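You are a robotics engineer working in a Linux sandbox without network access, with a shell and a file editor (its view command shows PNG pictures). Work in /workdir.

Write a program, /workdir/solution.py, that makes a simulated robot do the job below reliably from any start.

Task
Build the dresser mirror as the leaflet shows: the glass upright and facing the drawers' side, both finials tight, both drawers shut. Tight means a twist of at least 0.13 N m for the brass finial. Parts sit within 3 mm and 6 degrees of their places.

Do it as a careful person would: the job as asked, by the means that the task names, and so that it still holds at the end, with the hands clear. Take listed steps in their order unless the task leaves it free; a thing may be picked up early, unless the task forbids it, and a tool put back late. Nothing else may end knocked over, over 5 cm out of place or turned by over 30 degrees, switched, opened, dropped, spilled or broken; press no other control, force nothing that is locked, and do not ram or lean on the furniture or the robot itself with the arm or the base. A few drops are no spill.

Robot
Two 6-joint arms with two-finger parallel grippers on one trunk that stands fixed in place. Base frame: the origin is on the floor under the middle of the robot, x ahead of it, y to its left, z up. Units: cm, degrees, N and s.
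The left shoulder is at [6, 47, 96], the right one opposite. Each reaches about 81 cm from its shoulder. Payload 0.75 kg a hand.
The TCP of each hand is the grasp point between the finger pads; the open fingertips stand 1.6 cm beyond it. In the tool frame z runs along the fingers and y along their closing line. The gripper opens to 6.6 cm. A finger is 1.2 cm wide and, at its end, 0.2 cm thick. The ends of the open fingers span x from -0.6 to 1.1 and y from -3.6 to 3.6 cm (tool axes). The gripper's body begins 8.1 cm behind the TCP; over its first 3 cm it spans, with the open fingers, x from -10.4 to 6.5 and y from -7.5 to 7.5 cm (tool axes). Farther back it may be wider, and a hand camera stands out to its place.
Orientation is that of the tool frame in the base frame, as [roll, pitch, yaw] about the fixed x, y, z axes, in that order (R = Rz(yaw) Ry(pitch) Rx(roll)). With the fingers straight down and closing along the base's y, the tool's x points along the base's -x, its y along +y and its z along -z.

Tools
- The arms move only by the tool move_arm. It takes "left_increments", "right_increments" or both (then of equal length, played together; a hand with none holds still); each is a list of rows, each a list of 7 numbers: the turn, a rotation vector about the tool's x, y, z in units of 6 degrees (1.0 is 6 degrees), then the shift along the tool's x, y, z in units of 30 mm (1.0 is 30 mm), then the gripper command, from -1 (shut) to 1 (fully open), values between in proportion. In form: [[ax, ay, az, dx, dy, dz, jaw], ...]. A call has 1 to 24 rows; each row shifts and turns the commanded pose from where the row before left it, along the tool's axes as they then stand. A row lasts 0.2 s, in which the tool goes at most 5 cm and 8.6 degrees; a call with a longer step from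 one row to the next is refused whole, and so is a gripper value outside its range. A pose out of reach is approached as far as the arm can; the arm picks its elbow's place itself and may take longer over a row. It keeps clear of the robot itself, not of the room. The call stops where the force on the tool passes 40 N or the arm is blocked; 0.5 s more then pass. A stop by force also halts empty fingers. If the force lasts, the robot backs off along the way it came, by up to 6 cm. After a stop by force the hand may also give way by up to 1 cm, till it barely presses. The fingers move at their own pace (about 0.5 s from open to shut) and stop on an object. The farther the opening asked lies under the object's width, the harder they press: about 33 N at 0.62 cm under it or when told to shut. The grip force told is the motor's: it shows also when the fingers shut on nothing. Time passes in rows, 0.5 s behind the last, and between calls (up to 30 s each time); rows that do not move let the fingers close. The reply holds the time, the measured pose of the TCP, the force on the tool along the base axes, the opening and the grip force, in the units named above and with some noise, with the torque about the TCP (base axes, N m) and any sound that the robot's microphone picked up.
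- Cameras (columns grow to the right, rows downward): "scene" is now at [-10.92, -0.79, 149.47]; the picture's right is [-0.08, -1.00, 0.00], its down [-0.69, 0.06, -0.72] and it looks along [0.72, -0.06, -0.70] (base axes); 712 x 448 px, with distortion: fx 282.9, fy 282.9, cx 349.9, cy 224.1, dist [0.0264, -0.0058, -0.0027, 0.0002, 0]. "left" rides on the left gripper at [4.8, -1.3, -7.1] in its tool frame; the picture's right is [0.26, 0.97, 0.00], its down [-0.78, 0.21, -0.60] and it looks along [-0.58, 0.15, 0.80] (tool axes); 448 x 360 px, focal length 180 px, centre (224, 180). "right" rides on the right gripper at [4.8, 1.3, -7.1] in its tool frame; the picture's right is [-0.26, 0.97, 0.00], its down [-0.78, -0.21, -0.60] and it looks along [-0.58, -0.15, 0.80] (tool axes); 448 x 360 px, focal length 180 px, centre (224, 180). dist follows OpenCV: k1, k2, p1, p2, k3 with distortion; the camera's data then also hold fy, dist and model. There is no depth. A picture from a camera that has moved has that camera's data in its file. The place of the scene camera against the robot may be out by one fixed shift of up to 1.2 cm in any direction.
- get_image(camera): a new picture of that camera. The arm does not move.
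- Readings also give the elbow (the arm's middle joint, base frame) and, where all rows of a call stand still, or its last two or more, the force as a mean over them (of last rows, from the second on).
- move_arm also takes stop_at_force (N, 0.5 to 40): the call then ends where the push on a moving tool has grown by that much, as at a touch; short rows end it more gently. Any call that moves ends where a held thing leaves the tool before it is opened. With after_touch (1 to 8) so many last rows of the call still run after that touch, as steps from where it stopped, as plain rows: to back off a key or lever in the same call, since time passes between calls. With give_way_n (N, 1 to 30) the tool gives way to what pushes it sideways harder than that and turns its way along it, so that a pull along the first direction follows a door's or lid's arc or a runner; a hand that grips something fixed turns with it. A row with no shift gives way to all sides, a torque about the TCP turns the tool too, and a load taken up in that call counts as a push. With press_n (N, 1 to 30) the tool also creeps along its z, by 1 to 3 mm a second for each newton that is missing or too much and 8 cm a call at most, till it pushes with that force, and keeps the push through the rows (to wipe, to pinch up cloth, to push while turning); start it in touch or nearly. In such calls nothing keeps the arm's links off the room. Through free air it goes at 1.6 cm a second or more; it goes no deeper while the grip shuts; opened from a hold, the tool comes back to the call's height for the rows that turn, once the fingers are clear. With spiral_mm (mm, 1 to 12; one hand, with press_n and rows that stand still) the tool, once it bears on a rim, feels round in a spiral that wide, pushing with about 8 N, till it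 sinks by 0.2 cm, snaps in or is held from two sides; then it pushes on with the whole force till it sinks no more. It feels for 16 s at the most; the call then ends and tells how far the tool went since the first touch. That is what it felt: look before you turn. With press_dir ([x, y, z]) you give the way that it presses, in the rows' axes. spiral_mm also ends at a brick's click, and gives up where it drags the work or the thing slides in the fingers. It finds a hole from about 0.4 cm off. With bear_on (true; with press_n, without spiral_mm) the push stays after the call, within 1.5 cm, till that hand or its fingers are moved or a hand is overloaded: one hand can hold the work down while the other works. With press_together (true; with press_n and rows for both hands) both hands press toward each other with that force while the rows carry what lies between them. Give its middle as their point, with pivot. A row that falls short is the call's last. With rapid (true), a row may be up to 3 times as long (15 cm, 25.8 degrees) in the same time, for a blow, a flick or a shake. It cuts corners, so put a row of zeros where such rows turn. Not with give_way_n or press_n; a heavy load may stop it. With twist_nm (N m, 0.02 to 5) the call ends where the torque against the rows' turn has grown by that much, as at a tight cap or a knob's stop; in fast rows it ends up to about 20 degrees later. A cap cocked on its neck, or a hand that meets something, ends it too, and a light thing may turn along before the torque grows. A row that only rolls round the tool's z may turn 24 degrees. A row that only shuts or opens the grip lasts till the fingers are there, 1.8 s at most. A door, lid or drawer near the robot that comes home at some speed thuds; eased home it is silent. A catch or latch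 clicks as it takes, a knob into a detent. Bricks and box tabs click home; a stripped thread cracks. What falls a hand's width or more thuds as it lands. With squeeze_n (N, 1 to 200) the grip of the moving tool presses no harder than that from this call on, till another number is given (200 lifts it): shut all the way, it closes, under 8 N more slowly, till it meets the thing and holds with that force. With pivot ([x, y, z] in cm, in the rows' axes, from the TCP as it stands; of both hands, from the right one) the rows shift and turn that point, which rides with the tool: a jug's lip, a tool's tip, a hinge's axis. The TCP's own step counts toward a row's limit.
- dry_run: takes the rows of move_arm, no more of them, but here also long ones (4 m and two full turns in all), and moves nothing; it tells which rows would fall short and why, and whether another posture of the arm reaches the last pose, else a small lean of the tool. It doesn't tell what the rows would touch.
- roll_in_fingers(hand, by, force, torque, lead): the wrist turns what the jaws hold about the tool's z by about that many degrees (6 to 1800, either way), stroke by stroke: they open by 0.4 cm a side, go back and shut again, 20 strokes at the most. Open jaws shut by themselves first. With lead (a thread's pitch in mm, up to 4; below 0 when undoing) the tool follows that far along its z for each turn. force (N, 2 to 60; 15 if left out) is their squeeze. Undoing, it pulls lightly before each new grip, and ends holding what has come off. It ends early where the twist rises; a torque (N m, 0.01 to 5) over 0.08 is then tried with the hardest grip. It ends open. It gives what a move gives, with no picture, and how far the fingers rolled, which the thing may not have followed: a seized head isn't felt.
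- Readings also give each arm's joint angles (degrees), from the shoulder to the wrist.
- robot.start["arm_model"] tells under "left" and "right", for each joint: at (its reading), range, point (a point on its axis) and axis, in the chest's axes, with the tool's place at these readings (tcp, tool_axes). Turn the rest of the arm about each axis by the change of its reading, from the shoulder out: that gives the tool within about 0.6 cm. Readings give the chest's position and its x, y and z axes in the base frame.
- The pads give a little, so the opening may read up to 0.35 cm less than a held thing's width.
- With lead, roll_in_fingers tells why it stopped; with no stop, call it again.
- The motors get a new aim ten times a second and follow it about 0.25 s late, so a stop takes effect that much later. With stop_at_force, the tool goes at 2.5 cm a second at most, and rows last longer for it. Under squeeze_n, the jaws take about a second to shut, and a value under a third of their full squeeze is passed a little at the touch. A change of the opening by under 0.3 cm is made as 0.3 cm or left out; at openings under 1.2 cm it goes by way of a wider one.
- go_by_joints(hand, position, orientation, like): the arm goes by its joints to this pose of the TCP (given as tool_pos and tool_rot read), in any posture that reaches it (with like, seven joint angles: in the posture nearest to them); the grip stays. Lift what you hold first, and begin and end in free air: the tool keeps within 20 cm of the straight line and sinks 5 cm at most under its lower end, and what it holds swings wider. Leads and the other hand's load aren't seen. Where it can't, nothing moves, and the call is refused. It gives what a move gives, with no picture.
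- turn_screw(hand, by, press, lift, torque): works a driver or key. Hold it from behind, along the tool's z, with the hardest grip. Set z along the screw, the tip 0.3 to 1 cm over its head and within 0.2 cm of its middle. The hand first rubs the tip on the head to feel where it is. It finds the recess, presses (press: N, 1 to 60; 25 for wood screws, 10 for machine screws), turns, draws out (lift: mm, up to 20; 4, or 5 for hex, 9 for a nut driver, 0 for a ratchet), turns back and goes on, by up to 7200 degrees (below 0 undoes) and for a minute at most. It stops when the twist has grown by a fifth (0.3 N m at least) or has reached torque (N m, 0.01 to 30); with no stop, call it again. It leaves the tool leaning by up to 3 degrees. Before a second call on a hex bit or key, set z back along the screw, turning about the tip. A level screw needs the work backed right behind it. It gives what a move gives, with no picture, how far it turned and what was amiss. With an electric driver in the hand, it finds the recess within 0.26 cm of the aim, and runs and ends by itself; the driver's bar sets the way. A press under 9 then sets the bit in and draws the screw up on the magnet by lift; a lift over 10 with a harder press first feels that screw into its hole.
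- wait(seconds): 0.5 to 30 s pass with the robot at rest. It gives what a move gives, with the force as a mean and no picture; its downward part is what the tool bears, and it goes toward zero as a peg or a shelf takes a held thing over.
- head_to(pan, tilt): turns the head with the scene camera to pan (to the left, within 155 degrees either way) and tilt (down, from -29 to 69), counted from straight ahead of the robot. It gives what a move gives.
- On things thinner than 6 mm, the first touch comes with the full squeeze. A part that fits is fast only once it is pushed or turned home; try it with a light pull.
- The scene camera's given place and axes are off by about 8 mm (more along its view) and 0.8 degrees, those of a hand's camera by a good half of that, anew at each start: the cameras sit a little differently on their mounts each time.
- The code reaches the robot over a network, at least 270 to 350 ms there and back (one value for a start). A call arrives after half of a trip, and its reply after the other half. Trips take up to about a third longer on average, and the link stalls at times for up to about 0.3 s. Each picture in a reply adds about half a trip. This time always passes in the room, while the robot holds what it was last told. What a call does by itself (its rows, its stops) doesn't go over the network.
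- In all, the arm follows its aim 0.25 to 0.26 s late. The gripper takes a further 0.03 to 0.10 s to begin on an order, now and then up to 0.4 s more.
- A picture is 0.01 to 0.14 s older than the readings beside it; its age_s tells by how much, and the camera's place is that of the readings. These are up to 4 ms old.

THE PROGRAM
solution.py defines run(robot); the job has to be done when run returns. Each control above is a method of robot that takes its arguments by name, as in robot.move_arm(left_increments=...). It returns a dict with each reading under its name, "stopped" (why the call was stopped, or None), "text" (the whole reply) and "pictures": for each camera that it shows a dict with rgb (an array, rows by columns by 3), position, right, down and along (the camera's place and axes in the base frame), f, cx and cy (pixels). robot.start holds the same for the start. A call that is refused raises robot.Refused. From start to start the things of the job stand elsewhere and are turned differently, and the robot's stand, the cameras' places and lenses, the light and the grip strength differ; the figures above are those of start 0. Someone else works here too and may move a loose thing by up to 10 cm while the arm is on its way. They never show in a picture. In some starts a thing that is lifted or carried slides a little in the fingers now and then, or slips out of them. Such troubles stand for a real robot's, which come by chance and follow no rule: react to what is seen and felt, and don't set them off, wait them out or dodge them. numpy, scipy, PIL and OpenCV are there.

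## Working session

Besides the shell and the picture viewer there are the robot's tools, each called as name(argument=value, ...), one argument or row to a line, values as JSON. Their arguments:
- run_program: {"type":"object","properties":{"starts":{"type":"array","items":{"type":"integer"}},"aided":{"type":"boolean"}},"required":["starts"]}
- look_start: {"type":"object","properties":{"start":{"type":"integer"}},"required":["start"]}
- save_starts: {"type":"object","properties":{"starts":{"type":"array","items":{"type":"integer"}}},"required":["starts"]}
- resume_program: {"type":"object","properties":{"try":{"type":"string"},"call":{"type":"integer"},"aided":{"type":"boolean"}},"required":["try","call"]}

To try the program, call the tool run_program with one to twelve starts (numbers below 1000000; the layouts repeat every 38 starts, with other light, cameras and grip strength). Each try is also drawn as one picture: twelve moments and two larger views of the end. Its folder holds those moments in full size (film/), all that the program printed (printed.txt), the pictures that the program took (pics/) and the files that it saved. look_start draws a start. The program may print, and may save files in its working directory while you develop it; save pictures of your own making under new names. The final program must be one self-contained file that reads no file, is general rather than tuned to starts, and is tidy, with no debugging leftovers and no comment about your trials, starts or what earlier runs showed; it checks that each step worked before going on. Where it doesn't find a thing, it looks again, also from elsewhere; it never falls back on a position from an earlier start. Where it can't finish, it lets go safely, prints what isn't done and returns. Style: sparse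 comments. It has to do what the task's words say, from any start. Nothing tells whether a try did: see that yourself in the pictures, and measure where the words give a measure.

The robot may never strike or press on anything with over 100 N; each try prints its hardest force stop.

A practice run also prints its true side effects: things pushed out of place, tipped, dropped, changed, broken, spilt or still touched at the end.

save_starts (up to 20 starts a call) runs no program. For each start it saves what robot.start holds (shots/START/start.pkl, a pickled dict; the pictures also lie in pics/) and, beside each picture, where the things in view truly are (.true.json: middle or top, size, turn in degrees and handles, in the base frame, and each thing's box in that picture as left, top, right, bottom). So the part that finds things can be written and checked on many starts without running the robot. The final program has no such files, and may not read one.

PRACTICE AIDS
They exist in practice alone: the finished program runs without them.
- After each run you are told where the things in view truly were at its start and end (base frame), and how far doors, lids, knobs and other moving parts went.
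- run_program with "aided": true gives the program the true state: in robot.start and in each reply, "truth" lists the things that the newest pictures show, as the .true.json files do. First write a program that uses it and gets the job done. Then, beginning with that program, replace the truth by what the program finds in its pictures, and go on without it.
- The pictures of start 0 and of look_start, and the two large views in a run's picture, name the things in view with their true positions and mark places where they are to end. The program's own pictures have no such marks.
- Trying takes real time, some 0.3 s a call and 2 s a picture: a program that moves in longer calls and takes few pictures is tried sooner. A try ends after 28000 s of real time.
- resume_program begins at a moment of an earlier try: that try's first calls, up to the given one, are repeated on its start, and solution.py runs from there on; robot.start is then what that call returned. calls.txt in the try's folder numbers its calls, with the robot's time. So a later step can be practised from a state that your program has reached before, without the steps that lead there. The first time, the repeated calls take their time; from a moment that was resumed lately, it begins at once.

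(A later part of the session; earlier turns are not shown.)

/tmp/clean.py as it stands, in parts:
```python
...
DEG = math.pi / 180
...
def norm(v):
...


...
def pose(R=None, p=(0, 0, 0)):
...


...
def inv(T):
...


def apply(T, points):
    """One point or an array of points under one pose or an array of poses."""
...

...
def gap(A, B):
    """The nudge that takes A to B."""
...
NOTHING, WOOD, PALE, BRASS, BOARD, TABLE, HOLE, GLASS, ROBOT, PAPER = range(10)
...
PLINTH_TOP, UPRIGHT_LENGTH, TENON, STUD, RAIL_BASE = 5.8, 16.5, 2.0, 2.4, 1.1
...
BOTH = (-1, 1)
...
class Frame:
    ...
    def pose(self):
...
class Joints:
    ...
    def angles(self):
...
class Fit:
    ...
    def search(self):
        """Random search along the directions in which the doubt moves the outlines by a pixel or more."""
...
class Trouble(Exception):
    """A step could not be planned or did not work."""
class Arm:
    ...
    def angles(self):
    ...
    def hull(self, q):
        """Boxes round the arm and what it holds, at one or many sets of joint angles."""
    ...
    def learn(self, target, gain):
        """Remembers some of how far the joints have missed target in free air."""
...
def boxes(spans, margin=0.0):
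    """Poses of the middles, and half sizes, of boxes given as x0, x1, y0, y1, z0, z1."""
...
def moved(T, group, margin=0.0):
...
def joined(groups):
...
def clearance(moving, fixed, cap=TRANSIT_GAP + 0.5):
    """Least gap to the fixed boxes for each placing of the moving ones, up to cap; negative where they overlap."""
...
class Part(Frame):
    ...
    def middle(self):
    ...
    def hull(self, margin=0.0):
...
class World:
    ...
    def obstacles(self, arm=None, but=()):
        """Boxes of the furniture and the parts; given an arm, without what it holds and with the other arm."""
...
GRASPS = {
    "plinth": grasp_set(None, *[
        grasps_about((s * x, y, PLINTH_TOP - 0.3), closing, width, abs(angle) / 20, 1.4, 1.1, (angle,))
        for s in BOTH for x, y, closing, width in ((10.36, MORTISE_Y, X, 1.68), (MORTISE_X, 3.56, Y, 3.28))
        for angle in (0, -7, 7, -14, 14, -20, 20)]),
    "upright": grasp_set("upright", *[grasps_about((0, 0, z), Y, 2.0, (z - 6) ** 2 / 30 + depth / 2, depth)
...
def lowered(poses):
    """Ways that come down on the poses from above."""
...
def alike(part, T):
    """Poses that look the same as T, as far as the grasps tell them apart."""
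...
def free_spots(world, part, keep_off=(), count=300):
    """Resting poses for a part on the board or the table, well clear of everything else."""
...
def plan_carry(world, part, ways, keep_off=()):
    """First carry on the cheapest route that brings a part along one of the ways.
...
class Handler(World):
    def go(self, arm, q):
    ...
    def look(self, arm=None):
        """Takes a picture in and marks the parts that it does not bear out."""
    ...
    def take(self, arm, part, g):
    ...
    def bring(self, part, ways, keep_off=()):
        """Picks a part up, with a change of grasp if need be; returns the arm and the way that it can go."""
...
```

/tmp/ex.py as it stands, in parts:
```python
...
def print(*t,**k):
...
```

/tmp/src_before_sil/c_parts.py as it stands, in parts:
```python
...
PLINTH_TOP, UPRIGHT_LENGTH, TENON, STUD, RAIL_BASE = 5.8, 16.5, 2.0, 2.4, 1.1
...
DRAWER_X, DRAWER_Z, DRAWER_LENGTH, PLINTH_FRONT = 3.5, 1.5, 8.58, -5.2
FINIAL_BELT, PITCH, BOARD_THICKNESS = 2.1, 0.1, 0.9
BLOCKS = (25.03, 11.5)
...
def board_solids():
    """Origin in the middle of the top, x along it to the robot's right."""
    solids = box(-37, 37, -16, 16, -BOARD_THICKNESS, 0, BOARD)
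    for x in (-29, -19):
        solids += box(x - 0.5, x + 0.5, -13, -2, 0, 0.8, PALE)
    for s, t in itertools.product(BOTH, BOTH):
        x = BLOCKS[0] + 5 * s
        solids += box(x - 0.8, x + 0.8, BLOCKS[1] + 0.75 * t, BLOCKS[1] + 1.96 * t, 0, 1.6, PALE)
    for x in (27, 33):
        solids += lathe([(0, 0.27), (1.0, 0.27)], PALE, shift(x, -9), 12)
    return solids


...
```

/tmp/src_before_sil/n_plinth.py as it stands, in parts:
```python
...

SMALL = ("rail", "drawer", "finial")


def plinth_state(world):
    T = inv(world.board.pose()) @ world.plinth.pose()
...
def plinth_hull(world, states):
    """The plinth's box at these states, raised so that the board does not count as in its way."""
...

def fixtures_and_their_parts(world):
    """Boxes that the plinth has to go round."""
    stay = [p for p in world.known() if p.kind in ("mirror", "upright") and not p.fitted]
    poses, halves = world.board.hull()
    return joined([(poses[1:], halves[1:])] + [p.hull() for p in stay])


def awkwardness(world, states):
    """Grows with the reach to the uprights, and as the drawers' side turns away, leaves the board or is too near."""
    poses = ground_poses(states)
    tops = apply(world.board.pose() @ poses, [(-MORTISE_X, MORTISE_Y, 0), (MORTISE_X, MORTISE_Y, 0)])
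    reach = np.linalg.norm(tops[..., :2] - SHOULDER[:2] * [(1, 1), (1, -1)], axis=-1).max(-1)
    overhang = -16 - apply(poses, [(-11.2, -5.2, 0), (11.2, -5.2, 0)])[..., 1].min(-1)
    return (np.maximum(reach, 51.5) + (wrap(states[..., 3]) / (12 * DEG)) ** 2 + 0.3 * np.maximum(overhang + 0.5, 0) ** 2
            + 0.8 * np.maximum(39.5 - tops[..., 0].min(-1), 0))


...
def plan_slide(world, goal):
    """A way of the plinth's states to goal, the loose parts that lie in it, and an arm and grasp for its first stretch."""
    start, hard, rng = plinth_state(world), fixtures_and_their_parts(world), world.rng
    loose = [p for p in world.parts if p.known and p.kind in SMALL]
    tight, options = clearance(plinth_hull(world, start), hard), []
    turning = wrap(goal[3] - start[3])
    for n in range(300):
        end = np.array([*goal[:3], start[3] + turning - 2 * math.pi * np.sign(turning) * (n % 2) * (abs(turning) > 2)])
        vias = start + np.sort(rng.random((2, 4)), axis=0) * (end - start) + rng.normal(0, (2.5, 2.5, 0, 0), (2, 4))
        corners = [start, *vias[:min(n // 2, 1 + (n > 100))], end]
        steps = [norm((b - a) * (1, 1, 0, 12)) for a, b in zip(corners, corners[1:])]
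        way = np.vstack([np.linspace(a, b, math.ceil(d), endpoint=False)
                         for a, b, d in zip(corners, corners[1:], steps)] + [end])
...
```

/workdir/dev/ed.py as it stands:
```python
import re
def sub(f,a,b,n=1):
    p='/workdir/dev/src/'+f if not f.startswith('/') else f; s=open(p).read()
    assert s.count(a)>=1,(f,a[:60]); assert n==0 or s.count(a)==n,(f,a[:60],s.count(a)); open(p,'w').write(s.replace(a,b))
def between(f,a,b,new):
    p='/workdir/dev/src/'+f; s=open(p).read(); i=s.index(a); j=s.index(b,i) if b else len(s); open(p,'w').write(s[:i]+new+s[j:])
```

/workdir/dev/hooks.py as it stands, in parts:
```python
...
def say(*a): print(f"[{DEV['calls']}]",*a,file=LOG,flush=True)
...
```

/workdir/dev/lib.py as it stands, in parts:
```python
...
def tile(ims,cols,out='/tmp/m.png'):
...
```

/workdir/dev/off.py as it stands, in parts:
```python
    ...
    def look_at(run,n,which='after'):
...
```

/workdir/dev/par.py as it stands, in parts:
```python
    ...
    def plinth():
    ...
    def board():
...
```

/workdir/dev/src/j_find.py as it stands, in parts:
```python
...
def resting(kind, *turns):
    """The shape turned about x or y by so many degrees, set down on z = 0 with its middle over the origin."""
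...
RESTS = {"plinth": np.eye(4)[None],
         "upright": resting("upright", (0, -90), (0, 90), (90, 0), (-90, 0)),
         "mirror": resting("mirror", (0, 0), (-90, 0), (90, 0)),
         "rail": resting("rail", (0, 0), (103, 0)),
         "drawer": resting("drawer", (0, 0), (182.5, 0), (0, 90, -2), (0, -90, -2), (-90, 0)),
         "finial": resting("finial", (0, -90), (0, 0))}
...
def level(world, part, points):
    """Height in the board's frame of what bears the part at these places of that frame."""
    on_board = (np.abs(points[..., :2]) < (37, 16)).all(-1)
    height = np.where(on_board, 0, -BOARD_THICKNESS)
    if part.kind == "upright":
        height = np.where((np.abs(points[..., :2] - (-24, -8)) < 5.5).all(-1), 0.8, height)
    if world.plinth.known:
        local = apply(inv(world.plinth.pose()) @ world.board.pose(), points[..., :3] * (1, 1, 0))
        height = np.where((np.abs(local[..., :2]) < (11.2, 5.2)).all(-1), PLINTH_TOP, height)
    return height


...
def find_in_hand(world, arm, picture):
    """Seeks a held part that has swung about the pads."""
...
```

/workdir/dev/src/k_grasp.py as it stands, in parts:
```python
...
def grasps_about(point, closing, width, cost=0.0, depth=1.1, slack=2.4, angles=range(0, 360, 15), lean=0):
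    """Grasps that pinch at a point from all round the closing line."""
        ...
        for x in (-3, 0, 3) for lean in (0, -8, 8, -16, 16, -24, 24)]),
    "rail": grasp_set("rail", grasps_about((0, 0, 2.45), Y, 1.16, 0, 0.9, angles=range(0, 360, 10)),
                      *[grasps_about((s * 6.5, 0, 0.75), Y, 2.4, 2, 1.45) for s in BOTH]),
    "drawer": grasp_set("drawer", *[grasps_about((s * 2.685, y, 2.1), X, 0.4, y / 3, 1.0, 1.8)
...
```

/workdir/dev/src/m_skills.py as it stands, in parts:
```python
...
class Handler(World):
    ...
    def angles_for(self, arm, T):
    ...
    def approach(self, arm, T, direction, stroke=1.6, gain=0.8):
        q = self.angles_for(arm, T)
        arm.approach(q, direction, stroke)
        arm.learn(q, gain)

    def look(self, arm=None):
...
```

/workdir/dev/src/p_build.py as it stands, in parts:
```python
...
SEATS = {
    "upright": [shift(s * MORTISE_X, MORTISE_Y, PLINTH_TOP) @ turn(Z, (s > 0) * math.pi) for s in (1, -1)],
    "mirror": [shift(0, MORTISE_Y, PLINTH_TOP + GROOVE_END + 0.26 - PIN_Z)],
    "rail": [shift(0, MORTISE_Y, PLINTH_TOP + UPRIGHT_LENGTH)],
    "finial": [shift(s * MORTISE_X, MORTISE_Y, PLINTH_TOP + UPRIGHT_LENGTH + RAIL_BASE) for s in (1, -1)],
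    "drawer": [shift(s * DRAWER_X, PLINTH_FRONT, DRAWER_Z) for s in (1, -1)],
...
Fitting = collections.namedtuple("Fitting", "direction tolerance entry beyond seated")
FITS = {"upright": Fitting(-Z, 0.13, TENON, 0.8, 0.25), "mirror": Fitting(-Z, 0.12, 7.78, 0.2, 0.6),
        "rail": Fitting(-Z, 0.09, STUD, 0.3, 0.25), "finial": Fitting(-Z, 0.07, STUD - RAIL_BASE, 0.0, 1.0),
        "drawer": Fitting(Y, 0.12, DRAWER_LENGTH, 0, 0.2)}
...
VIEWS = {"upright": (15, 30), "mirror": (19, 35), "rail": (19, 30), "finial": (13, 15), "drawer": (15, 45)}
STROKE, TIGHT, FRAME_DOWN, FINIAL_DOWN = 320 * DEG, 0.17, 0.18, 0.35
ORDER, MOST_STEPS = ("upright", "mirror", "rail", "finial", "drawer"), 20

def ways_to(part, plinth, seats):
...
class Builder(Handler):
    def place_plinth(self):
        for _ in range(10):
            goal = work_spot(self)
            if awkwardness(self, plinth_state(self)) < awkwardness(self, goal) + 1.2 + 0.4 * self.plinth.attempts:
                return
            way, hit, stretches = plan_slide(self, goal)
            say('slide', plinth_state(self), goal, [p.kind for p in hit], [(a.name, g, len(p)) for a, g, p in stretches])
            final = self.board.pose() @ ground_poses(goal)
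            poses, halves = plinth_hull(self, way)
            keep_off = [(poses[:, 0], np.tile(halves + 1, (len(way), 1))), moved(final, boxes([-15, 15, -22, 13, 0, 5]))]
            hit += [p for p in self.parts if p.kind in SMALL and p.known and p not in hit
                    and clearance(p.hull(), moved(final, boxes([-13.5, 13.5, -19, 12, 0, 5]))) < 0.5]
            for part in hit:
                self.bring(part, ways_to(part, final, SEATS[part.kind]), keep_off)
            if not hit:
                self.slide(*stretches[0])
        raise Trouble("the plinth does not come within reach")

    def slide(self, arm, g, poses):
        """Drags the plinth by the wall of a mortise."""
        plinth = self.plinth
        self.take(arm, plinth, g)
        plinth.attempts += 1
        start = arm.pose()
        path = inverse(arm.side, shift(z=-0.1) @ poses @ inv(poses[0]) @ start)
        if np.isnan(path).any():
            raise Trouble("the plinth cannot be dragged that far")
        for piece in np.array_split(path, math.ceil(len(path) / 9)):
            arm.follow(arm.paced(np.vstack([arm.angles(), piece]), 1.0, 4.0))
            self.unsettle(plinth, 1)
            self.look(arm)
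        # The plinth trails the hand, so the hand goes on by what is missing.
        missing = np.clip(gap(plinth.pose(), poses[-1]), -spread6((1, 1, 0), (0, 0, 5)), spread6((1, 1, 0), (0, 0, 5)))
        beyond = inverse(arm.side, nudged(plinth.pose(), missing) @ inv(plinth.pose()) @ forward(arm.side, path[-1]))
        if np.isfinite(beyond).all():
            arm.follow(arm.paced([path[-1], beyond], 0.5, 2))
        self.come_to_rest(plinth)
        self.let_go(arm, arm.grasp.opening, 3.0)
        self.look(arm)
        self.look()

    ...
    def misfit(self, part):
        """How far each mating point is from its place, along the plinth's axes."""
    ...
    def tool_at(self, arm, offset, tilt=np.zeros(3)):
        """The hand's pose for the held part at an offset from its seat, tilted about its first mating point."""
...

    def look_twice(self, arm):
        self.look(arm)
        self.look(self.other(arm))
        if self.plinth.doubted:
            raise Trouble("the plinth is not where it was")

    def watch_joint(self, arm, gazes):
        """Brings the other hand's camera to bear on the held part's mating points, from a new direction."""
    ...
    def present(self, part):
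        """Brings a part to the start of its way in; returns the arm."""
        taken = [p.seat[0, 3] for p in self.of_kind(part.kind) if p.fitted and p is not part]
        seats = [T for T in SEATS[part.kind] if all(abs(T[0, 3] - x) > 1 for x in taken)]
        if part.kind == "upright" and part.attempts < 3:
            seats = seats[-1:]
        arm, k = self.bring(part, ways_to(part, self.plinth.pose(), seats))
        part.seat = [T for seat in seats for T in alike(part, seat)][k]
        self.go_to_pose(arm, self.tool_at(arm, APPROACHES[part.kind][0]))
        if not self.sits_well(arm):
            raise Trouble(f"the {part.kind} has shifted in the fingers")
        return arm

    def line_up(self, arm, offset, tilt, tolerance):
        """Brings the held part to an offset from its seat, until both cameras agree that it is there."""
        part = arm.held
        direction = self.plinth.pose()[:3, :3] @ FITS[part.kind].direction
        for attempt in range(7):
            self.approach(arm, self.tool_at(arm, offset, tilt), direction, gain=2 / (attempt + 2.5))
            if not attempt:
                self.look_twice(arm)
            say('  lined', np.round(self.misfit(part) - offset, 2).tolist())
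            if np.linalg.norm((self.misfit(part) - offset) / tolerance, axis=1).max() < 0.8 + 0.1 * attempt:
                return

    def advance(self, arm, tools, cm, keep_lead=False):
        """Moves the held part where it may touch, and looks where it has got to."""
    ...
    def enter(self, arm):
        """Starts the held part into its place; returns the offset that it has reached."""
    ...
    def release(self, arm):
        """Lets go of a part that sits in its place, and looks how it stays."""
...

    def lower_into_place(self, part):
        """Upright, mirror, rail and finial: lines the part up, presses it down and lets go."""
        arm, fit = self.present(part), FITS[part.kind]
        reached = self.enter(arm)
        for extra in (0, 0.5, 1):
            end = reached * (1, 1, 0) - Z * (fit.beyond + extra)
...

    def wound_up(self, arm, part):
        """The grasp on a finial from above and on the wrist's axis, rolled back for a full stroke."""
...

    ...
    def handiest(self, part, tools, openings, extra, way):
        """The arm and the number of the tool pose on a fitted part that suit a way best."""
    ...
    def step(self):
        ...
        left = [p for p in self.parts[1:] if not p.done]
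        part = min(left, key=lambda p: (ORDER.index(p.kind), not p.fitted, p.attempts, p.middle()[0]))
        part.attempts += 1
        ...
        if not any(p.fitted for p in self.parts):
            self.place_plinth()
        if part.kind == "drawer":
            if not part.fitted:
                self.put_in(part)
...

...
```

```bash
cd /workdir/dev; ./lg 035_start50 154 167 "CHECKPOINT\|anchor" 150; python3 zp.py 035_start50 4 159:-8.8,1.2,13:14 161:-8.8,1.2,13:14 164:-8.8,1.2,13:14 175:-8.8,1.2,13:14 2>&1 | tail -1
```

```text
[155]   mv r 5 at [ 37.4 -10.2  86.6] miss [-0.09 -0.14 -0.32 -0.35  0.25  0.14] F [-1.2, -2.1, -6.7] w 1.9
[156] look right boa:0.97/135 pli:0.97/68 mir:0.86/176 upr:0.82/90 upr:0.91/128 fin:0.57/20  upr err[ 0.1 -0.  -0.2] t90 pli err[ 0.2 -0.2  0.4] t0
[156]   sits [-0.09 -0.06  0.11] Support(share=np.float64(0.9080996884735204), amount=np.float64(128.39999999999998), merit=np.float32(81.68477))
[158]   mv r 33 at [41.4  2.3 95.7] miss [-0.02  0.04 -0.19 -0.26  0.03  0.02] F [0.7, 1.8, 2.5] w 1.88
[159] look right upr:0.88/127  upr err[0.3 0.2 0.2] t1 pli err[ 0.2 -0.2  0.4] t0
[159]   sits [-0.11 -0.05  0.13] Support(share=np.float64(0.8777602523659307), amount=np.float64(126.79999999999998), merit=np.float32(87.84641))
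[160]   mv l 22 at [35.8  6.  85.3] miss [-0.39  0.02 -0.13  0.03 -0.04 -0.47] F [-4.3, 4.6, 3.0] w 6.61
[160]   gaze off blind 70
[161] look left boa:1.00/74 pli:0.84/199 mir:0.91/90 upr:0.88/111 upr:0.95/223 rai:0.68/78 dra:0.89/48  upr err[ 0.4  0.  -0.1] t1 pli err[0.1 0.1 0.4
[162]   mv r 13 at [42.9  3.9 95.1] miss [ 0.21  0.09  1.71  1.69 -0.14 -0.44] F [-5.5, -7.2, 9.6] w 1.88
[163] look right boa:1.00/49 upr:0.85/124 dra:0.89/47  upr err[ 0.3  0.1 -0.1] t11 pli err[0.1 0.1 0.4] t0
[164] look left boa:0.97/74 pli:0.86/199 mir:0.92/84 upr:0.84/115 upr:0.92/229 rai:0.73/78 dra:0.87/45  upr err[ 0.3  0.1 -0.1] t11 pli err[0.1 0.1 0.
[164]   lined [[0.26, 0.18, 1.77]]
[165]   mv r 11 at [42.8  4.  95. ] miss [ 0.12  0.26  1.63  1.93 -0.56  0.06] F [-5.5, -5.0, 15.8] w 1.9
[165]   lined [[-0.67, 0.23, 1.62]]
[166]   mv r 11 at [42.7  3.8 94.8] miss [-0.01  0.1   1.48  1.47 -0.64 -0.09] F [-3.1, -3.2, 17.2] w 1.9
[166]   lined [[-0.42, 0.12, 1.46]]
[167]   mv r 11 at [42.6  4.  94.6] miss [-0.09  0.3   1.23  1.02 -0.64  0.14] F [-5.0, -2.0, 18.3] w 1.9
[167]   lined [[-0.52, 0.04, 1.21]]
```

```bash
cd /workdir/dev; cat > /tmp/w7.py <<'E'
import sys; sys.path.insert(0,'/tmp')
from v2 import *
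ims=[]
for n in (161,163,164):
    w,p=look_at('035_start50',n); ims.append(cv2.imread(f'/workdir/runs/035_start50/o{n:04d}.jpg')[::3,::3] if 0 else cv2.resize(cv2.imread(f'/workdir/runs/035_start50/o{n:04d}.jpg'),None,fx=.62,fy=.62,interpolation=cv2.INTER_AREA))
    L,R=w.arms; A=R.hull(R.angles()); B=L.hull(L.angles())
    M=np.array([[clearance((A[0][i:i+1],A[1][i:i+1]),(B[0][j:j+1],B[1][j:j+1]),9) for j in range(len(B[1]))] for i in range(len(A[1]))])
    print(n,M.min(),np.unravel_index(M.argmin(),M.shape),np.round(np.degrees(R.angles())),np.round(np.degrees(L.angles())),R.pose()[:3,2],R.pose()[:3,0])
    O=w.obstacles(); print([round(float(clearance((A[0][i:i+1],A[1][i:i+1]),O,9)),1) for i in range(len(A[1]))])
tile(ims,3)
E
OMP_NUM_THREADS=1 python3 /tmp/w7.py
```

```text
boot 1.4585380554199219
161 3.9358684463510443 (np.int64(18), np.int64(6)) [  40.   38.   94.  121.   60. -141.] [  66.   26.  117. -110.   33.  140.] [ 0.04  1.   -0.02] [ 0.   -0.02 -1.  ]
[-0.1, -0.1, -0.1, 0.9, 2.2, 3.7, -0.1, -0.0, -0.0, 0.8, 2.1, 3.6, 7.7, 5.6, 8.6, 9.0, 9.0, 2.3, -2.0, -1.6, -0.6, -0.6, -1.5, -0.5]
163 3.2981564732459114 (np.int64(18), np.int64(6)) [  41.   39.   88.  116.   53. -128.] [  66.   26.  117. -110.   33.  140.] [ 0.05  0.99 -0.1 ] [-0.11 -0.09 -0.99]
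[-0.1, -0.1, -0.1, 0.8, 2.1, 3.6, -0.1, -0.0, -0.0, 0.8, 2.0, 3.5, 7.6, 5.5, 8.7, 9.0, 9.0, 2.2, -2.0, -1.6, -0.6, -0.6, -1.5, -0.5]
164 3.3777380739523584 (np.int64(18), np.int64(6)) [  41.   39.   88.  116.   53. -128.] [  66.   26.  117. -110.   33.  140.] [ 0.05  0.99 -0.1 ] [-0.11 -0.09 -0.99]
[-0.1, -0.1, -0.1, 0.8, 2.1, 3.5, -0.1, -0.0, -0.0, 0.8, 2.0, 3.5, 7.5, 5.4, 8.8, 9.0, 9.0, 2.2, -2.0, -1.6, -0.6, -0.6, -1.5, -0.5]
```

View /tmp/m.png

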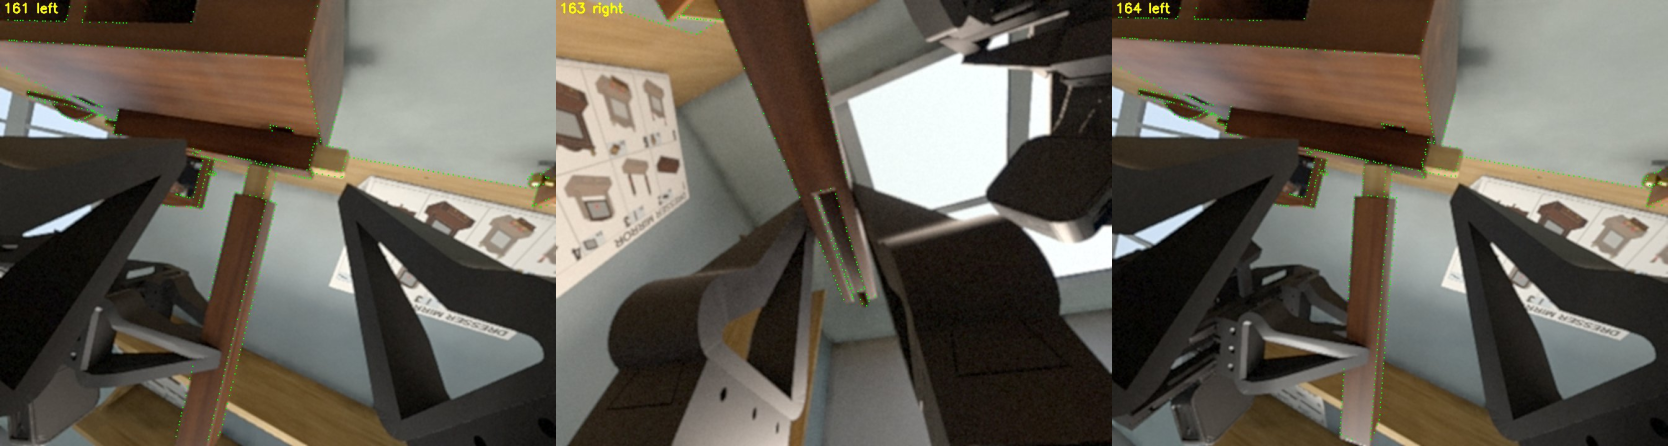

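```bash
cd /workdir/dev; python3 - <<'E'
from ed import *
# parts that may be laid aside
sub('n_plinth.py','''SMALL = ("rail", "drawer", "finial")


''','')
between('n_plinth.py','def fixtures_and_their_parts','def awkwardness','''def movable(world):
    """The loose parts that may be laid aside; the mirror, and uprights on their rests, stay where they are."""
    return [p for p in world.parts[2:] if p.known and not p.fitted
            and level(world, p, apply(inv(world.board.pose()), p.middle())) != REST_HEIGHT]


def fixtures_and_their_parts(world):
    """Boxes that the plinth has to go round."""
    stay = [p for p in world.parts[1:] if p.known and p not in movable(world)]
    poses, halves = world.board.hull()
    return joined([(poses[1:], halves[1:])] + [p.hull() for p in stay])


''')
sub('n_plinth.py','''    loose = [p for p in world.parts if p.known and p.kind in SMALL]
    tight, options = clearance(plinth_hull(world, start), hard), []''','''    tight, loose, options = clearance(plinth_hull(world, start), hard), movable(world), []''')
sub('j_find.py',"< 5.5).all(-1), 0.8, height)","< 5.5).all(-1), REST_HEIGHT, height)")
sub('c_parts.py',"FINIAL_BELT, PITCH, BOARD_THICKNESS = 2.1, 0.1, 0.9","FINIAL_BELT, PITCH, BOARD_THICKNESS, REST_HEIGHT = 2.1, 0.1, 0.9, 0.8")
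sub('c_parts.py',"-13, -2, 0, 0.8, PALE)","-13, -2, 0, REST_HEIGHT, PALE)")
sub('p_build.py','''            hit += [p for p in self.parts if p.kind in SMALL and p.known and p not in hit
                    and clearance(p.hull(), moved(final, boxes([-13.5, 13.5, -19, 12, 0, 5]))) < 0.5]''','''            hit += [p for p in movable(self) if p not in hit
                    and clearance(p.hull(), moved(final, boxes([-13.5, 13.5, -19, 12, 0, 5]))) < 0.5]''')
sub('p_build.py','''    def slide(self, arm, g, poses):''','''    def in_the_way(self, kind):
        """The loose parts on the plinth and, where drawers have to pass, before it."""
        zone = moved(self.plinth.pose(), boxes(WORK_ZONE[:1 + (kind == "drawer")]))
        return [p for p in movable(self) if clearance(p.hull(), zone) < 0]

    def clear_way(self, part):
        for other in self.in_the_way(part.kind):
            if other is not part:
                P = self.plinth.pose()
                self.bring(other, ways_to(other, P, SEATS[other.kind]), [moved(P, boxes(WORK_ZONE, 1))])

    def slide(self, arm, g, poses):''')
sub('p_build.py','''STROKE, TIGHT,''','''WORK_ZONE = [(-11, 11, -5, 5, PLINTH_TOP + 0.5, 25), (-7.5, 7.5, -16, -5.2, 0.8, PLINTH_TOP)]
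STROKE, TIGHT,''')
sub('p_build.py','"finial", "drawer"), 20','"finial", "drawer"), 24')
sub('p_build.py','''        part = min(left, key=lambda p: (ORDER.index(p.kind), not p.fitted, p.attempts, p.middle()[0]))''','''        part = min(left, key=lambda p: (ORDER.index(p.kind), not p.fitted, p not in self.in_the_way(p.kind),
                                        p.attempts, p.middle()[0]))''')
sub('p_build.py','''            self.place_plinth()
        if part.kind == "drawer":''','''            self.place_plinth()
        self.clear_way(part)
        if part.kind == "drawer":''')
# the plinth seen elsewhere while a part is carried
sub('p_build.py','''        part.seat = [T for seat in seats for T in alike(part, seat)][k]
''','''        part.seat = [T for seat in seats for T in alike(part, seat)][k]
        if self.plinth.doubted:
            self.look()
            self.require_plinth()
''')
sub('p_build.py','''    def look_twice(self, arm):
        self.look(arm)
        self.look(self.other(arm))
        if self.plinth.doubted:
            raise Trouble("the plinth is not where it was")
''','''    def require_plinth(self):
        if self.plinth.doubted:
            raise Trouble("the plinth is not where it was")

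    def look_twice(self, arm):
        self.look(arm)
        self.look(self.other(arm))
        self.require_plinth()
''')
sub('p_build.py','''        self.look(self.other(arm))
        self.look(arm)
        say('  misfit', np.round(self.misfit(arm.held), 2).tolist())
''','''        pictures = [self.look(self.other(arm)), self.look(arm)]
        say('  misfit', np.round(self.misfit(arm.held), 2).tolist())
        if sum((p.support[arm.held].share - 0.35) * p.support[arm.held].amount for p in pictures) < 0:
            find_in_hand(self, arm, pictures[1])
            raise Trouble(f"the {arm.held.kind} has shifted in the fingers")
''')
between('p_build.py','    def lower_into_place','    def wound_up','''    def sink(self, arm):
        """Lowers a part that has entered. Uprights lean when pushed, so the hand's drift is taken out on the way."""
        part, fit = arm.held, FITS[arm.held.kind]
        start, aim, stages = self.misfit(part).mean(0), np.zeros(3), [4.0, 1.4] * (part is self.mirror)
        for extra in (0, 0.5, 1):
            for height in stages + [-fit.beyond - extra]:
                self.advance(arm, [self.tool_at(arm, start), self.tool_at(arm, aim + height * Z)], 0.4)
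                off = self.misfit(part)
                start, aim = aim + off[:, 2].mean() * Z, np.clip(aim - 0.7 * off.mean(0), -0.45, 0.45) * (1, 1, 0)
            stages = stages[-1:]
            centred = part is not self.mirror or abs(off[0, 0]) < 0.25 + 0.2 * extra and np.ptp(off[:, 2]) < 0.5 + extra
            if centred and off[:, 2].max() < fit.seated + 0.2 * extra:
                return
        raise Trouble(f"the {part.kind} does not go all the way down")

    def wedged(self, part):
        """Whether a pin of the mirror has slipped off the end of its groove."""
        return part is self.mirror and np.ptp(self.misfit(part)[:, 2]) > 0.5

    def lower_into_place(self, part):
        """Upright, mirror, rail and finial: lines the part up, presses it down and lets go."""
        arm = self.present(part)
        self.enter(arm)
        self.sink(arm)
        self.release(arm)
        for _ in range(3):
            if not self.wedged(part):
                return
            grasps = GRASPS[part.kind]
            arm, g = self.handiest(part, grasps.pick, grasps.opening, grasps.cost, lowered(part.pose()[None])[0])
            self.take(arm, part, g)
            self.watch_joint(arm, [])
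            self.sink(arm)
            self.release(arm)

''')
sub('p_build.py','"rail": Fitting(-Z, 0.09, STUD, 0.3, 0.25)','"rail": Fitting(-Z, 0.09, STUD, 0.3, 0.35)')
E
python3 - <<'E'
import glob,re,numpy as np
rows=[]
for f in glob.glob('/workdir/runs/03[05]_*/log.txt'):
    L=[l for l in open(f) if ' look ' not in l and 'anchor' not in l]
    for a,b in zip(L,L[1:]):
        m=re.search(r'mv . (\d+) at .* miss \[(.*?)\] F \[(.*?)\]',a)
        if m and (' lined' in b and 'CHECK' not in b or ' near ' in b): rows.append((np.linalg.norm(np.array(m[2].split(),float)[:3]),f.split('/')[-2],a.split()[0],m[3],b.split()[1]))
rows.sort(reverse=True); print(len(rows),np.percentile([r[0] for r in rows],[50,90,99]))
for r in rows[:18]: print('%.2f'%r[0],*r[1:])
E
```

```text
820 [0.11423639 0.24460165 0.76340142]
1.88 035_start50 [170] 0.9, 2.7, 7.6 lined
1.73 035_start50 [162] -5.5, -7.2, 9.6 lined
1.65 035_start50 [165] -5.5, -5.0, 15.8 lined
1.48 035_start50 [166] -3.1, -3.2, 17.2 lined
1.27 035_start50 [167] -5.0, -2.0, 18.3 lined
0.91 035_start50 [168] -4.4, -0.8, 18.3 lined
0.78 030_start15 [780] 1.0, 1.8, 7.7 lined
0.78 030_start15 [810] -5.7, -0.3, 18.3 lined
0.77 030_start15 [783] -1.1, 1.1, 10.2 lined
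0.75 030_start15 [784] 1.5, 2.7, 11.5 lined
0.72 030_start15 [785] 0.8, 3.4, 13.6 lined
0.69 030_start15 [786] 0.1, 2.5, 14.1 lined
0.65 030_start15 [787] 0.8, 3.5, 16.0 lined
0.63 030_start15 [798] -7.8, -0.6, 15.1 lined
0.63 030_start15 [795] 2.7, 4.0, 14.4 lined
0.62 030_start15 [799] -7.3, 0.5, 17.0 lined
0.62 030_start15 [800] -6.1, 1.4, 18.9 lined
0.61 030_start17 [243] 2.2, 2.0, 2.9 lined
```

```bash
cd /workdir/dev; python3 - <<'E'
from ed import *
sub('m_skills.py','''        q = self.angles_for(arm, T)
        arm.approach(q, direction, stroke)
        arm.learn(q, gain)
''','''        """Returns whether the hand has got there unhindered."""
        q = self.angles_for(arm, T)
        arm.approach(q, direction, stroke)
        free = norm(gap(arm.pose(), T)[:3]) < 1.1
        arm.learn(q, gain * free)
        return free
''')
sub('p_build.py','''            self.approach(arm, self.tool_at(arm, offset, tilt), direction, gain=2 / (attempt + 2.5))
''','''            if not self.approach(arm, self.tool_at(arm, offset, tilt), direction, gain=2 / (attempt + 2.5)):
                raise Trouble(f"something is in the way of the {part.kind}")
''')
E
for r in 49 54; do n=$(grep -m1 "missed the rail" ../runs/035_start$r/log.txt | grep -o '^\[[0-9]*' | tr -d '['); ./lg 035_start$r $((n-13)) $((n+5)) "CHECKPOINT\|anchor\|  mv\| look " 150; done; grep -n "TROUBLE\|noplan" ../runs/035_start54/log.txt | cut -c1-120
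```

```text
[76] plan rail right 2 cost 5.3 take 1.3 spot [ 59.09 -49.04  73.52]
[82]   near [0.05 0.   0.14]
[83]   reached [-0.07  0.01 -0.12]
[84]   jaw r 0.0 -> 2.28 33.3 [ 47.6  -18.04  77.69]
[85]   jaw r 3.56 -> 3.58 0.0 [ 47.61 -18.08  77.6 ]
[87] TROUBLE the fingers missed the rail
[92] leaflet [-27.47  23.05  -0.9    0.12] 9365.516666658237
[92] find plinth True [(94, 0.79), (92, 0.79), (70, 0.83)] [51.33  6.38 78.04]  pli err[ 0.1 -0.   0.2] t0 0.9s
[92] find mirror True [(91, 0.9)] [ 56.55 -18.83  81.93]  mir err[ 0.  -0.  -0.1] t0 0.2s
[92] find upright True [(72, 0.93), (68, 0.84)] [42.73 31.25 76.72]  upr err[-0.1 -0.  -0.1] t90 0.2s
[92] find upright True [(68, 0.83), (0, 0.95)] [36.73 31.44 76.72]  upr err[-0.1 -0.2 -0.1] t90 0.2s
[92] find rail True [(103, 0.97), (99, 0.97), (79, 0.84)] [ 47.79 -18.43  76.54]  rai err[ 0.2 -0.  -0.2] t0 0.9s
[17] find plinth True [(203, 0.91), (150, 0.74), (-35, 0.36)] [52.21  4.97 78.  ]  pli err[ 0.3 -0.6  0.2] t0 2.1s
[17] find mirror False [(232, 0.8)] [ 59.04 -19.9   81.82]  0.3s
[17] find upright True [(172, 0.92), (101, 0.91)] [36.35 29.27 76.57]  upr err[ 0.2 -0.5 -0.2] t90 0.4s
[17] find upright True [(101, 0.91), (0, 0.96)] [42.36 29.36 76.57]  upr err[ 0.3 -0.5 -0.2] t90 0.4s
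[17] find rail True [(219, 0.89), (103, 0.55)] [32.95  3.8  76.5 ]  rai err[ 0.4 -0.6 -0.2] t0 1.2s
[17] find drawer True [(215, 0.86), (199, 0.71), (178, 0.66)] [ 34.65 -14.25  76.61]  dra err[ 0.5 -0.6 -0.1] t0 12.8s
[17] find drawer True [(137, 0.93), (0, 0.53), (0, 0.32)] [53.96 27.98 76.42]  dra err[ 0.3 -0.4 -0.3] t0 1.9s
[17] find finial False [(47, 0.71), (47, 0.71), (46, 0.7)] [0.   0.   1.85]  3.3s
[17] find finial True [(60, 0.84), (38, 0.74), (27, 0.68)] [ 32.56 -21.52  75.93]  fin err[ 0.5 -0.5 -0.2] t90 1.9s
[17] find mirror True [(228, 0.78)] [ 58.99 -19.86  81.82]  mir err[ 0.4 -0.5 -0.2] t0 0.6s
[17] find finial True [(47, 0.86), (20, 0.71), (19, 0.58)] [ 51.59 -27.81  75.93]  fin err[ 0.4 -0.6 -0.2] t90 1.6s
[17] slide [ 0.08  4.99  0.   -0.  ] [ 4.5 -8.5  0.   0. ] ['rail', 'drawer'] [('left', np.int64(0), 16)]
[17] plan rail left 0 cost 4.0 take 0.0 spot [47.11 57.28 73.77]
[23]   near [ 0.15 -0.04  0.18]
[24]   reached [ 0.   -0.04 -0.09]
[25]   jaw l 0.0 -> 2.3 21.7 [32.87  3.75 77.96]
[26]   jaw l 3.56 -> 3.52 0.1 [32.77  3.78 77.96]
[28] TROUBLE the fingers missed the rail
[31] find rail True [(168, 0.94), (164, 0.94), (95, 0.61)] [32.66  4.18 76.44]  rai err[ 0.1 -0.1 -0.3] t0 2.8s
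[31] slide [0.02 4.86 0.   0.  ] [ 5.  -8.5  0.   0. ] ['rail', 'drawer'] [('left', np.int64(0), 16)]
[31] plan rail left 1 cost 4.0 take 0.0 spot [44.04 54.33 73.63]
43:[28] TROUBLE the fingers missed the rail
61:[40] TROUBLE the fingers missed the rail
110:[67] TROUBLE the fingers missed the rail
130:[79] TROUBLE the fingers missed the rail
647:[510] TROUBLE the finial does not screw down
745:[582] noplan drawer [53.64 28.68 76.66] take 5.9 give 0.9
746:[582] TROUBLE no grasp brings the drawer to its place
748:[582] noplan drawer [53.64 28.68 76.66] take 5.9 give 0.9
749:[582] TROUBLE no grasp brings the drawer to its place
```

```bash
cd /workdir/dev; python3 - <<'E'
from ed import *
sub('k_grasp.py','''grasps_about((0, 0, 2.45), Y, 1.16, 0, 0.9, angles=range(0, 360, 10)),
                      *[grasps_about((s * 6.5, 0, 0.75), Y, 2.4, 2, 1.45) for s in BOTH]),''','''grasps_about((0, 0, 2.75), Y, 1.16, 0, 1.0, angles=range(-80, 81, 10)),
                      *[grasps_about((s * 6.5, 0, 0.75), Y, 2.4, 2, 1.45) for s in BOTH],
                      *[grasps_about((s * 6.3, 0, 0.55), Z, RAIL_BASE, 6, 1.2, 1.2) for s in BOTH]),''')
sub('j_find.py','resting("rail", (0, 0), (103, 0))','resting("rail", (0, 0), (90, 0), (103, 0))')
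E
./lg 035_start54 440 540 "CHECKPOINT\|anchor\|  mv\| look \|lined\|felt\|jaw" 130 | tail -42
```

```text
[448]   misfit [[-0.06, -0.01, 0.77]]
[451]   misfit [[-0.06, 0.14, 0.75]]
[456]   released [-0.01  0.01  0.77  0.52  0.77 -0.33]
[463]   near [ 0.02 -0.09 -0.13]
[464]   reached [-0.03 -0.1   0.04]
[465]   screw 319  twist -0.01 2.28 [ 39.35   9.12 101.77]
[467]   finial [[-0.02  0.03  0.65]]
[470]   screw 320  twist -0.01 2.28 [ 39.2    9.21 101.49]
[472]   finial [[-0.02  0.03  0.55]]
[475]   screw 320  twist -0.06 2.28 [ 39.3    9.31 101.34]
[477]   finial [[-0.03  0.04  0.49]]
[480]   screw 320  twist -0.01 2.28 [ 39.2   9.3 101.5]
[482]   finial [[-0.03  0.04  0.41]]
[485]   screw 319  twist -0.02 2.28 [ 39.25   9.36 101.29]
[487]   finial [[-0.04  0.04  0.33]]
[490]   screw 320  twist -0.05 2.28 [ 39.21   9.31 101.3 ]
[492]   finial [[-0.02  0.03  0.24]]
[496] move_arm  | stopped in row 21 (left hand): the torque grew by the amount asked; the commanded pose is now the measured one 
[496]   screw 270 in row 21  twist 0.13 2.28 [ 39.23   9.3  100.99]
[497]   bore [ 39.27   9.34 100.96] [-4.9, 6.1, -1.1]
[499]   finial [[-0.03  0.02  0.2 ]]
[502] move_arm  | stopped in row 4 (left hand): the torque grew by the amount asked; the commanded pose is now the measured one 
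[502]   screw 1 in row 4 ( twist 0.14 2.28 [ 39.18   9.4  101.14]
[503]   bore [ 39.22   9.4  101.12] [-5.8, 7.0, 0.6]
[505]   finial [[-0.03  0.03  0.21]]
[510]   over mir[0.13 0.12] upr[0.] upr[0.11] rai[0.17 0.07] fin[0.27] fin[0.37]
[510] TROUBLE the finial does not screw down
[514]   near [-0.01 -0.03 -0.02]
[515]   reached [-0.03 -0.06 -0.05]
[516] move_arm  | stopped in row 3 (left hand): the torque grew by the amount asked; the commanded pose is now the measured one 
[516]   screw 2 in row 3 ( twist 0.19 2.28 [ 39.32   9.37 101.38]
[517]   bore [ 39.34   9.38 101.37] [-6.9, 7.0, -0.3]
[519]   finial [[-0.02  0.04  0.28]]
[522] move_arm  | stopped in row 4 (left hand): the torque grew by the amount asked; the commanded pose is now the measured one 
[522]   screw 1 in row 4 ( twist 0.18 2.28 [ 39.37   9.29 101.3 ]
[523]   bore [ 39.34   9.3  101.28] [-5.0, 6.5, -0.4]
[525]   finial [[-0.03  0.02  0.26]]
[530]   over mir[0.14 0.14] upr[0.01] upr[0.03] rai[0.18 0.08] fin[0.28] fin[0.36]
[530] push rail 0 4 0.10178846762924643
[534]   near [ 0.07 -0.02  0.02]
[535]   reached [-0.02 -0.02 -0.01]
```

```bash
cd /workdir/dev; python3 - <<'E'
from ed import *
sub('p_build.py','320 * DEG, 0.17, 0.18, 0.35','320 * DEG, 0.17, 0.18, 0.45')
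E
cat > /tmp/w8.py <<'E'
import sys; sys.path.insert(0,'/tmp')
from v2 import *
import re
w=world_at('035_start39',[int(m) for m in re.findall(r'\[(\d+)\] CHECKPOINT step',open('/workdir/runs/035_start39/log.txt').read())][3])
print([(p.kind,p.fitted) for p in w.parts]); r=w.rail; rng=np.random.default_rng(1)
for k in (1,2):
  for i in range(4):
    r.mean=RESTS['rail'][k]; S=[T for T in free_spots(w,r,count=300) if T[2,2]<.5]; r.mean=inv(w.board.pose())@S[i]
    try:
        for n in range(3):
            arm,g,T,t=plan_carry(w,r,ways_to(r,w.plinth.pose(),SEATS['rail']))
            if isinstance(t,int): break
            r.mean=inv(w.board.pose())@t
    except Trouble as e: print(e)
    print()
E
(OMP_NUM_THREADS=1 python3 /tmp/w8.py | cut -c1-110 | grep -v '^$'; OMP_NUM_THREADS=1 python3 /tmp/t6.py $(seq 0 15) > /tmp/a.txt) & OMP_NUM_THREADS=1 python3 /tmp/t6.py $(seq 16 37) > /tmp/b.txt; wait; cat /tmp/a.txt /tmp/b.txt | awk '{print $1,$2,$3}' | tr '\n' ';'; cat /tmp/a.txt /tmp/b.txt | grep -o "rail [LR] [0-9]* [0-9.]* t[0-9.]*" | awk '{print $4}' | sort -n | tail -5 | tr '\n' ' '
```

```text
boot 1.7983715534210205
[('plinth', False), ('mirror', True), ('upright', True), ('upright', True), ('rail', False), ('drawer', False)
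[177] noplan rail [ 48.9  -13.18  76.1 ] take 6.5 give 0.0
no grasp brings the rail to its place
[177] noplan rail [ 49.38 -21.48  76.1 ] take 6.5 give 0.0
no grasp brings the rail to its place
[177] noplan rail [ 49.16 -16.73  76.1 ] take 6.5 give 0.0
no grasp brings the rail to its place
[177] noplan rail [48.99  4.09 76.1 ] take inf give 0.0
no grasp brings the rail to its place
[177] noplan rail [ 65.15 -46.53  74.99] take 6.9 give 0.0
no grasp brings the rail to its place
[177] noplan rail [47.04 55.26 75.  ] take 6.7 give 0.0
no grasp brings the rail to its place
[177] noplan rail [48.63 45.7  75.  ] take 6.7 give 0.0
no grasp brings the rail to its place
[177] noplan rail [49.53 56.4  75.  ] take 6.7 give 0.0
no grasp brings the rail to its place
import 1.6616027355194092 {'plinth':;0 9 OK;1 9 OK;2 9 OK;3 9 OK;4 9 OK;5 9 OK;6 9 OK;7 9 OK;8 9 OK;9 9 OK;10 9 OK;11 9 OK;12 9 OK;13 9 OK;14 9 OK;15 9 OK;import 1.7752032279968262 {'plinth':;16 9 OK;17 9 OK;18 9 OK;19 9 OK;20 9 OK;21 9 OK;22 9 OK;23 9 OK;24 9 OK;25 9 OK;26 9 OK;27 9 OK;28 9 OK;29 9 OK;30 9 OK;31 9 OK;32 9 OK;33 9 OK;34 9 OK;35 9 OK;36 9 OK;37 9 OK;5.3 5.3 5.3 5.3 5.5 
```

```bash
cd /workdir/dev; ls; wc -l src/*; cat mk.sh; cat clean.py; cat ex10.py | head -80
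```

```text
avg.py
base0.py
cal.py
clean.py
ed.py
ex1.py
ex10.py
ex11.py
ex12.py
ex13.py
ex14.py
ex2.py
ex3.py
ex4.py
ex5.py
ex6.py
ex7.py
ex8.py
ex9.py
fitdev.py
fpar.json
hooks.py
kin.py
lg
lib.py
mk.sh
mont.py
mounts.npy
off.py
par.json
par.py
res.sh
sheet.py
src
t3.py
t6.py
trial.py
tries.py
trk.py
zb.py
zoom.py
zp.py
   129 src/a_geometry.py
   100 src/b_solids.py
    83 src/c_parts.py
    74 src/d_robot.py
   132 src/e_vision.py
   205 src/f_belief.py
   167 src/g_arm.py
   149 src/h_space.py
   181 src/i_world.py
   298 src/j_find.py
   165 src/k_grasp.py
   316 src/m_skills.py
    88 src/n_plinth.py
   511 src/p_build.py
  2598 total
#!/bin/sh
cd /workdir/dev; cat src/*.py hooks.py "$@" > ../solution.py; python3 -m py_compile ../solution.py && echo built; date
# builds the final program: no logging, no hooks
import glob,re,sys,py_compile
out=[]
for f in sorted(glob.glob('/workdir/dev/src/*.py')):
    lines=[l for l in open(f).read().split('\n') if not re.match(r'\s*(say\(|checkpoint\(|world\.trials = trials)',l)]
    out.append('\n'.join(lines).strip('\n'))
s=re.sub(r'\n{4,}','\n\n\n','\n\n\n'.join(out))+'\n'
for w in ('say(','checkpoint','DEV','deg6','traceback','open('): assert w not in s,w
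dest=sys.argv[1] if sys.argv[1:] else '/workdir/solution.py'
open(dest,'w').write(s); py_compile.compile(dest,doraise=True); print(dest,len(s.split('\n')),'lines; longest',max(map(len,s.split('\n'))))
_run,_Builder=run,Builder
_print,_said=print,set()
def print(*t,**k):
    if k or t not in _said: _print(*t,**k)
    if not k: _said.add(t)
def run(robot):
    def job(w):
        global Builder
        Builder=lambda r:w
        _run(robot)
    guarded(robot,job)
```

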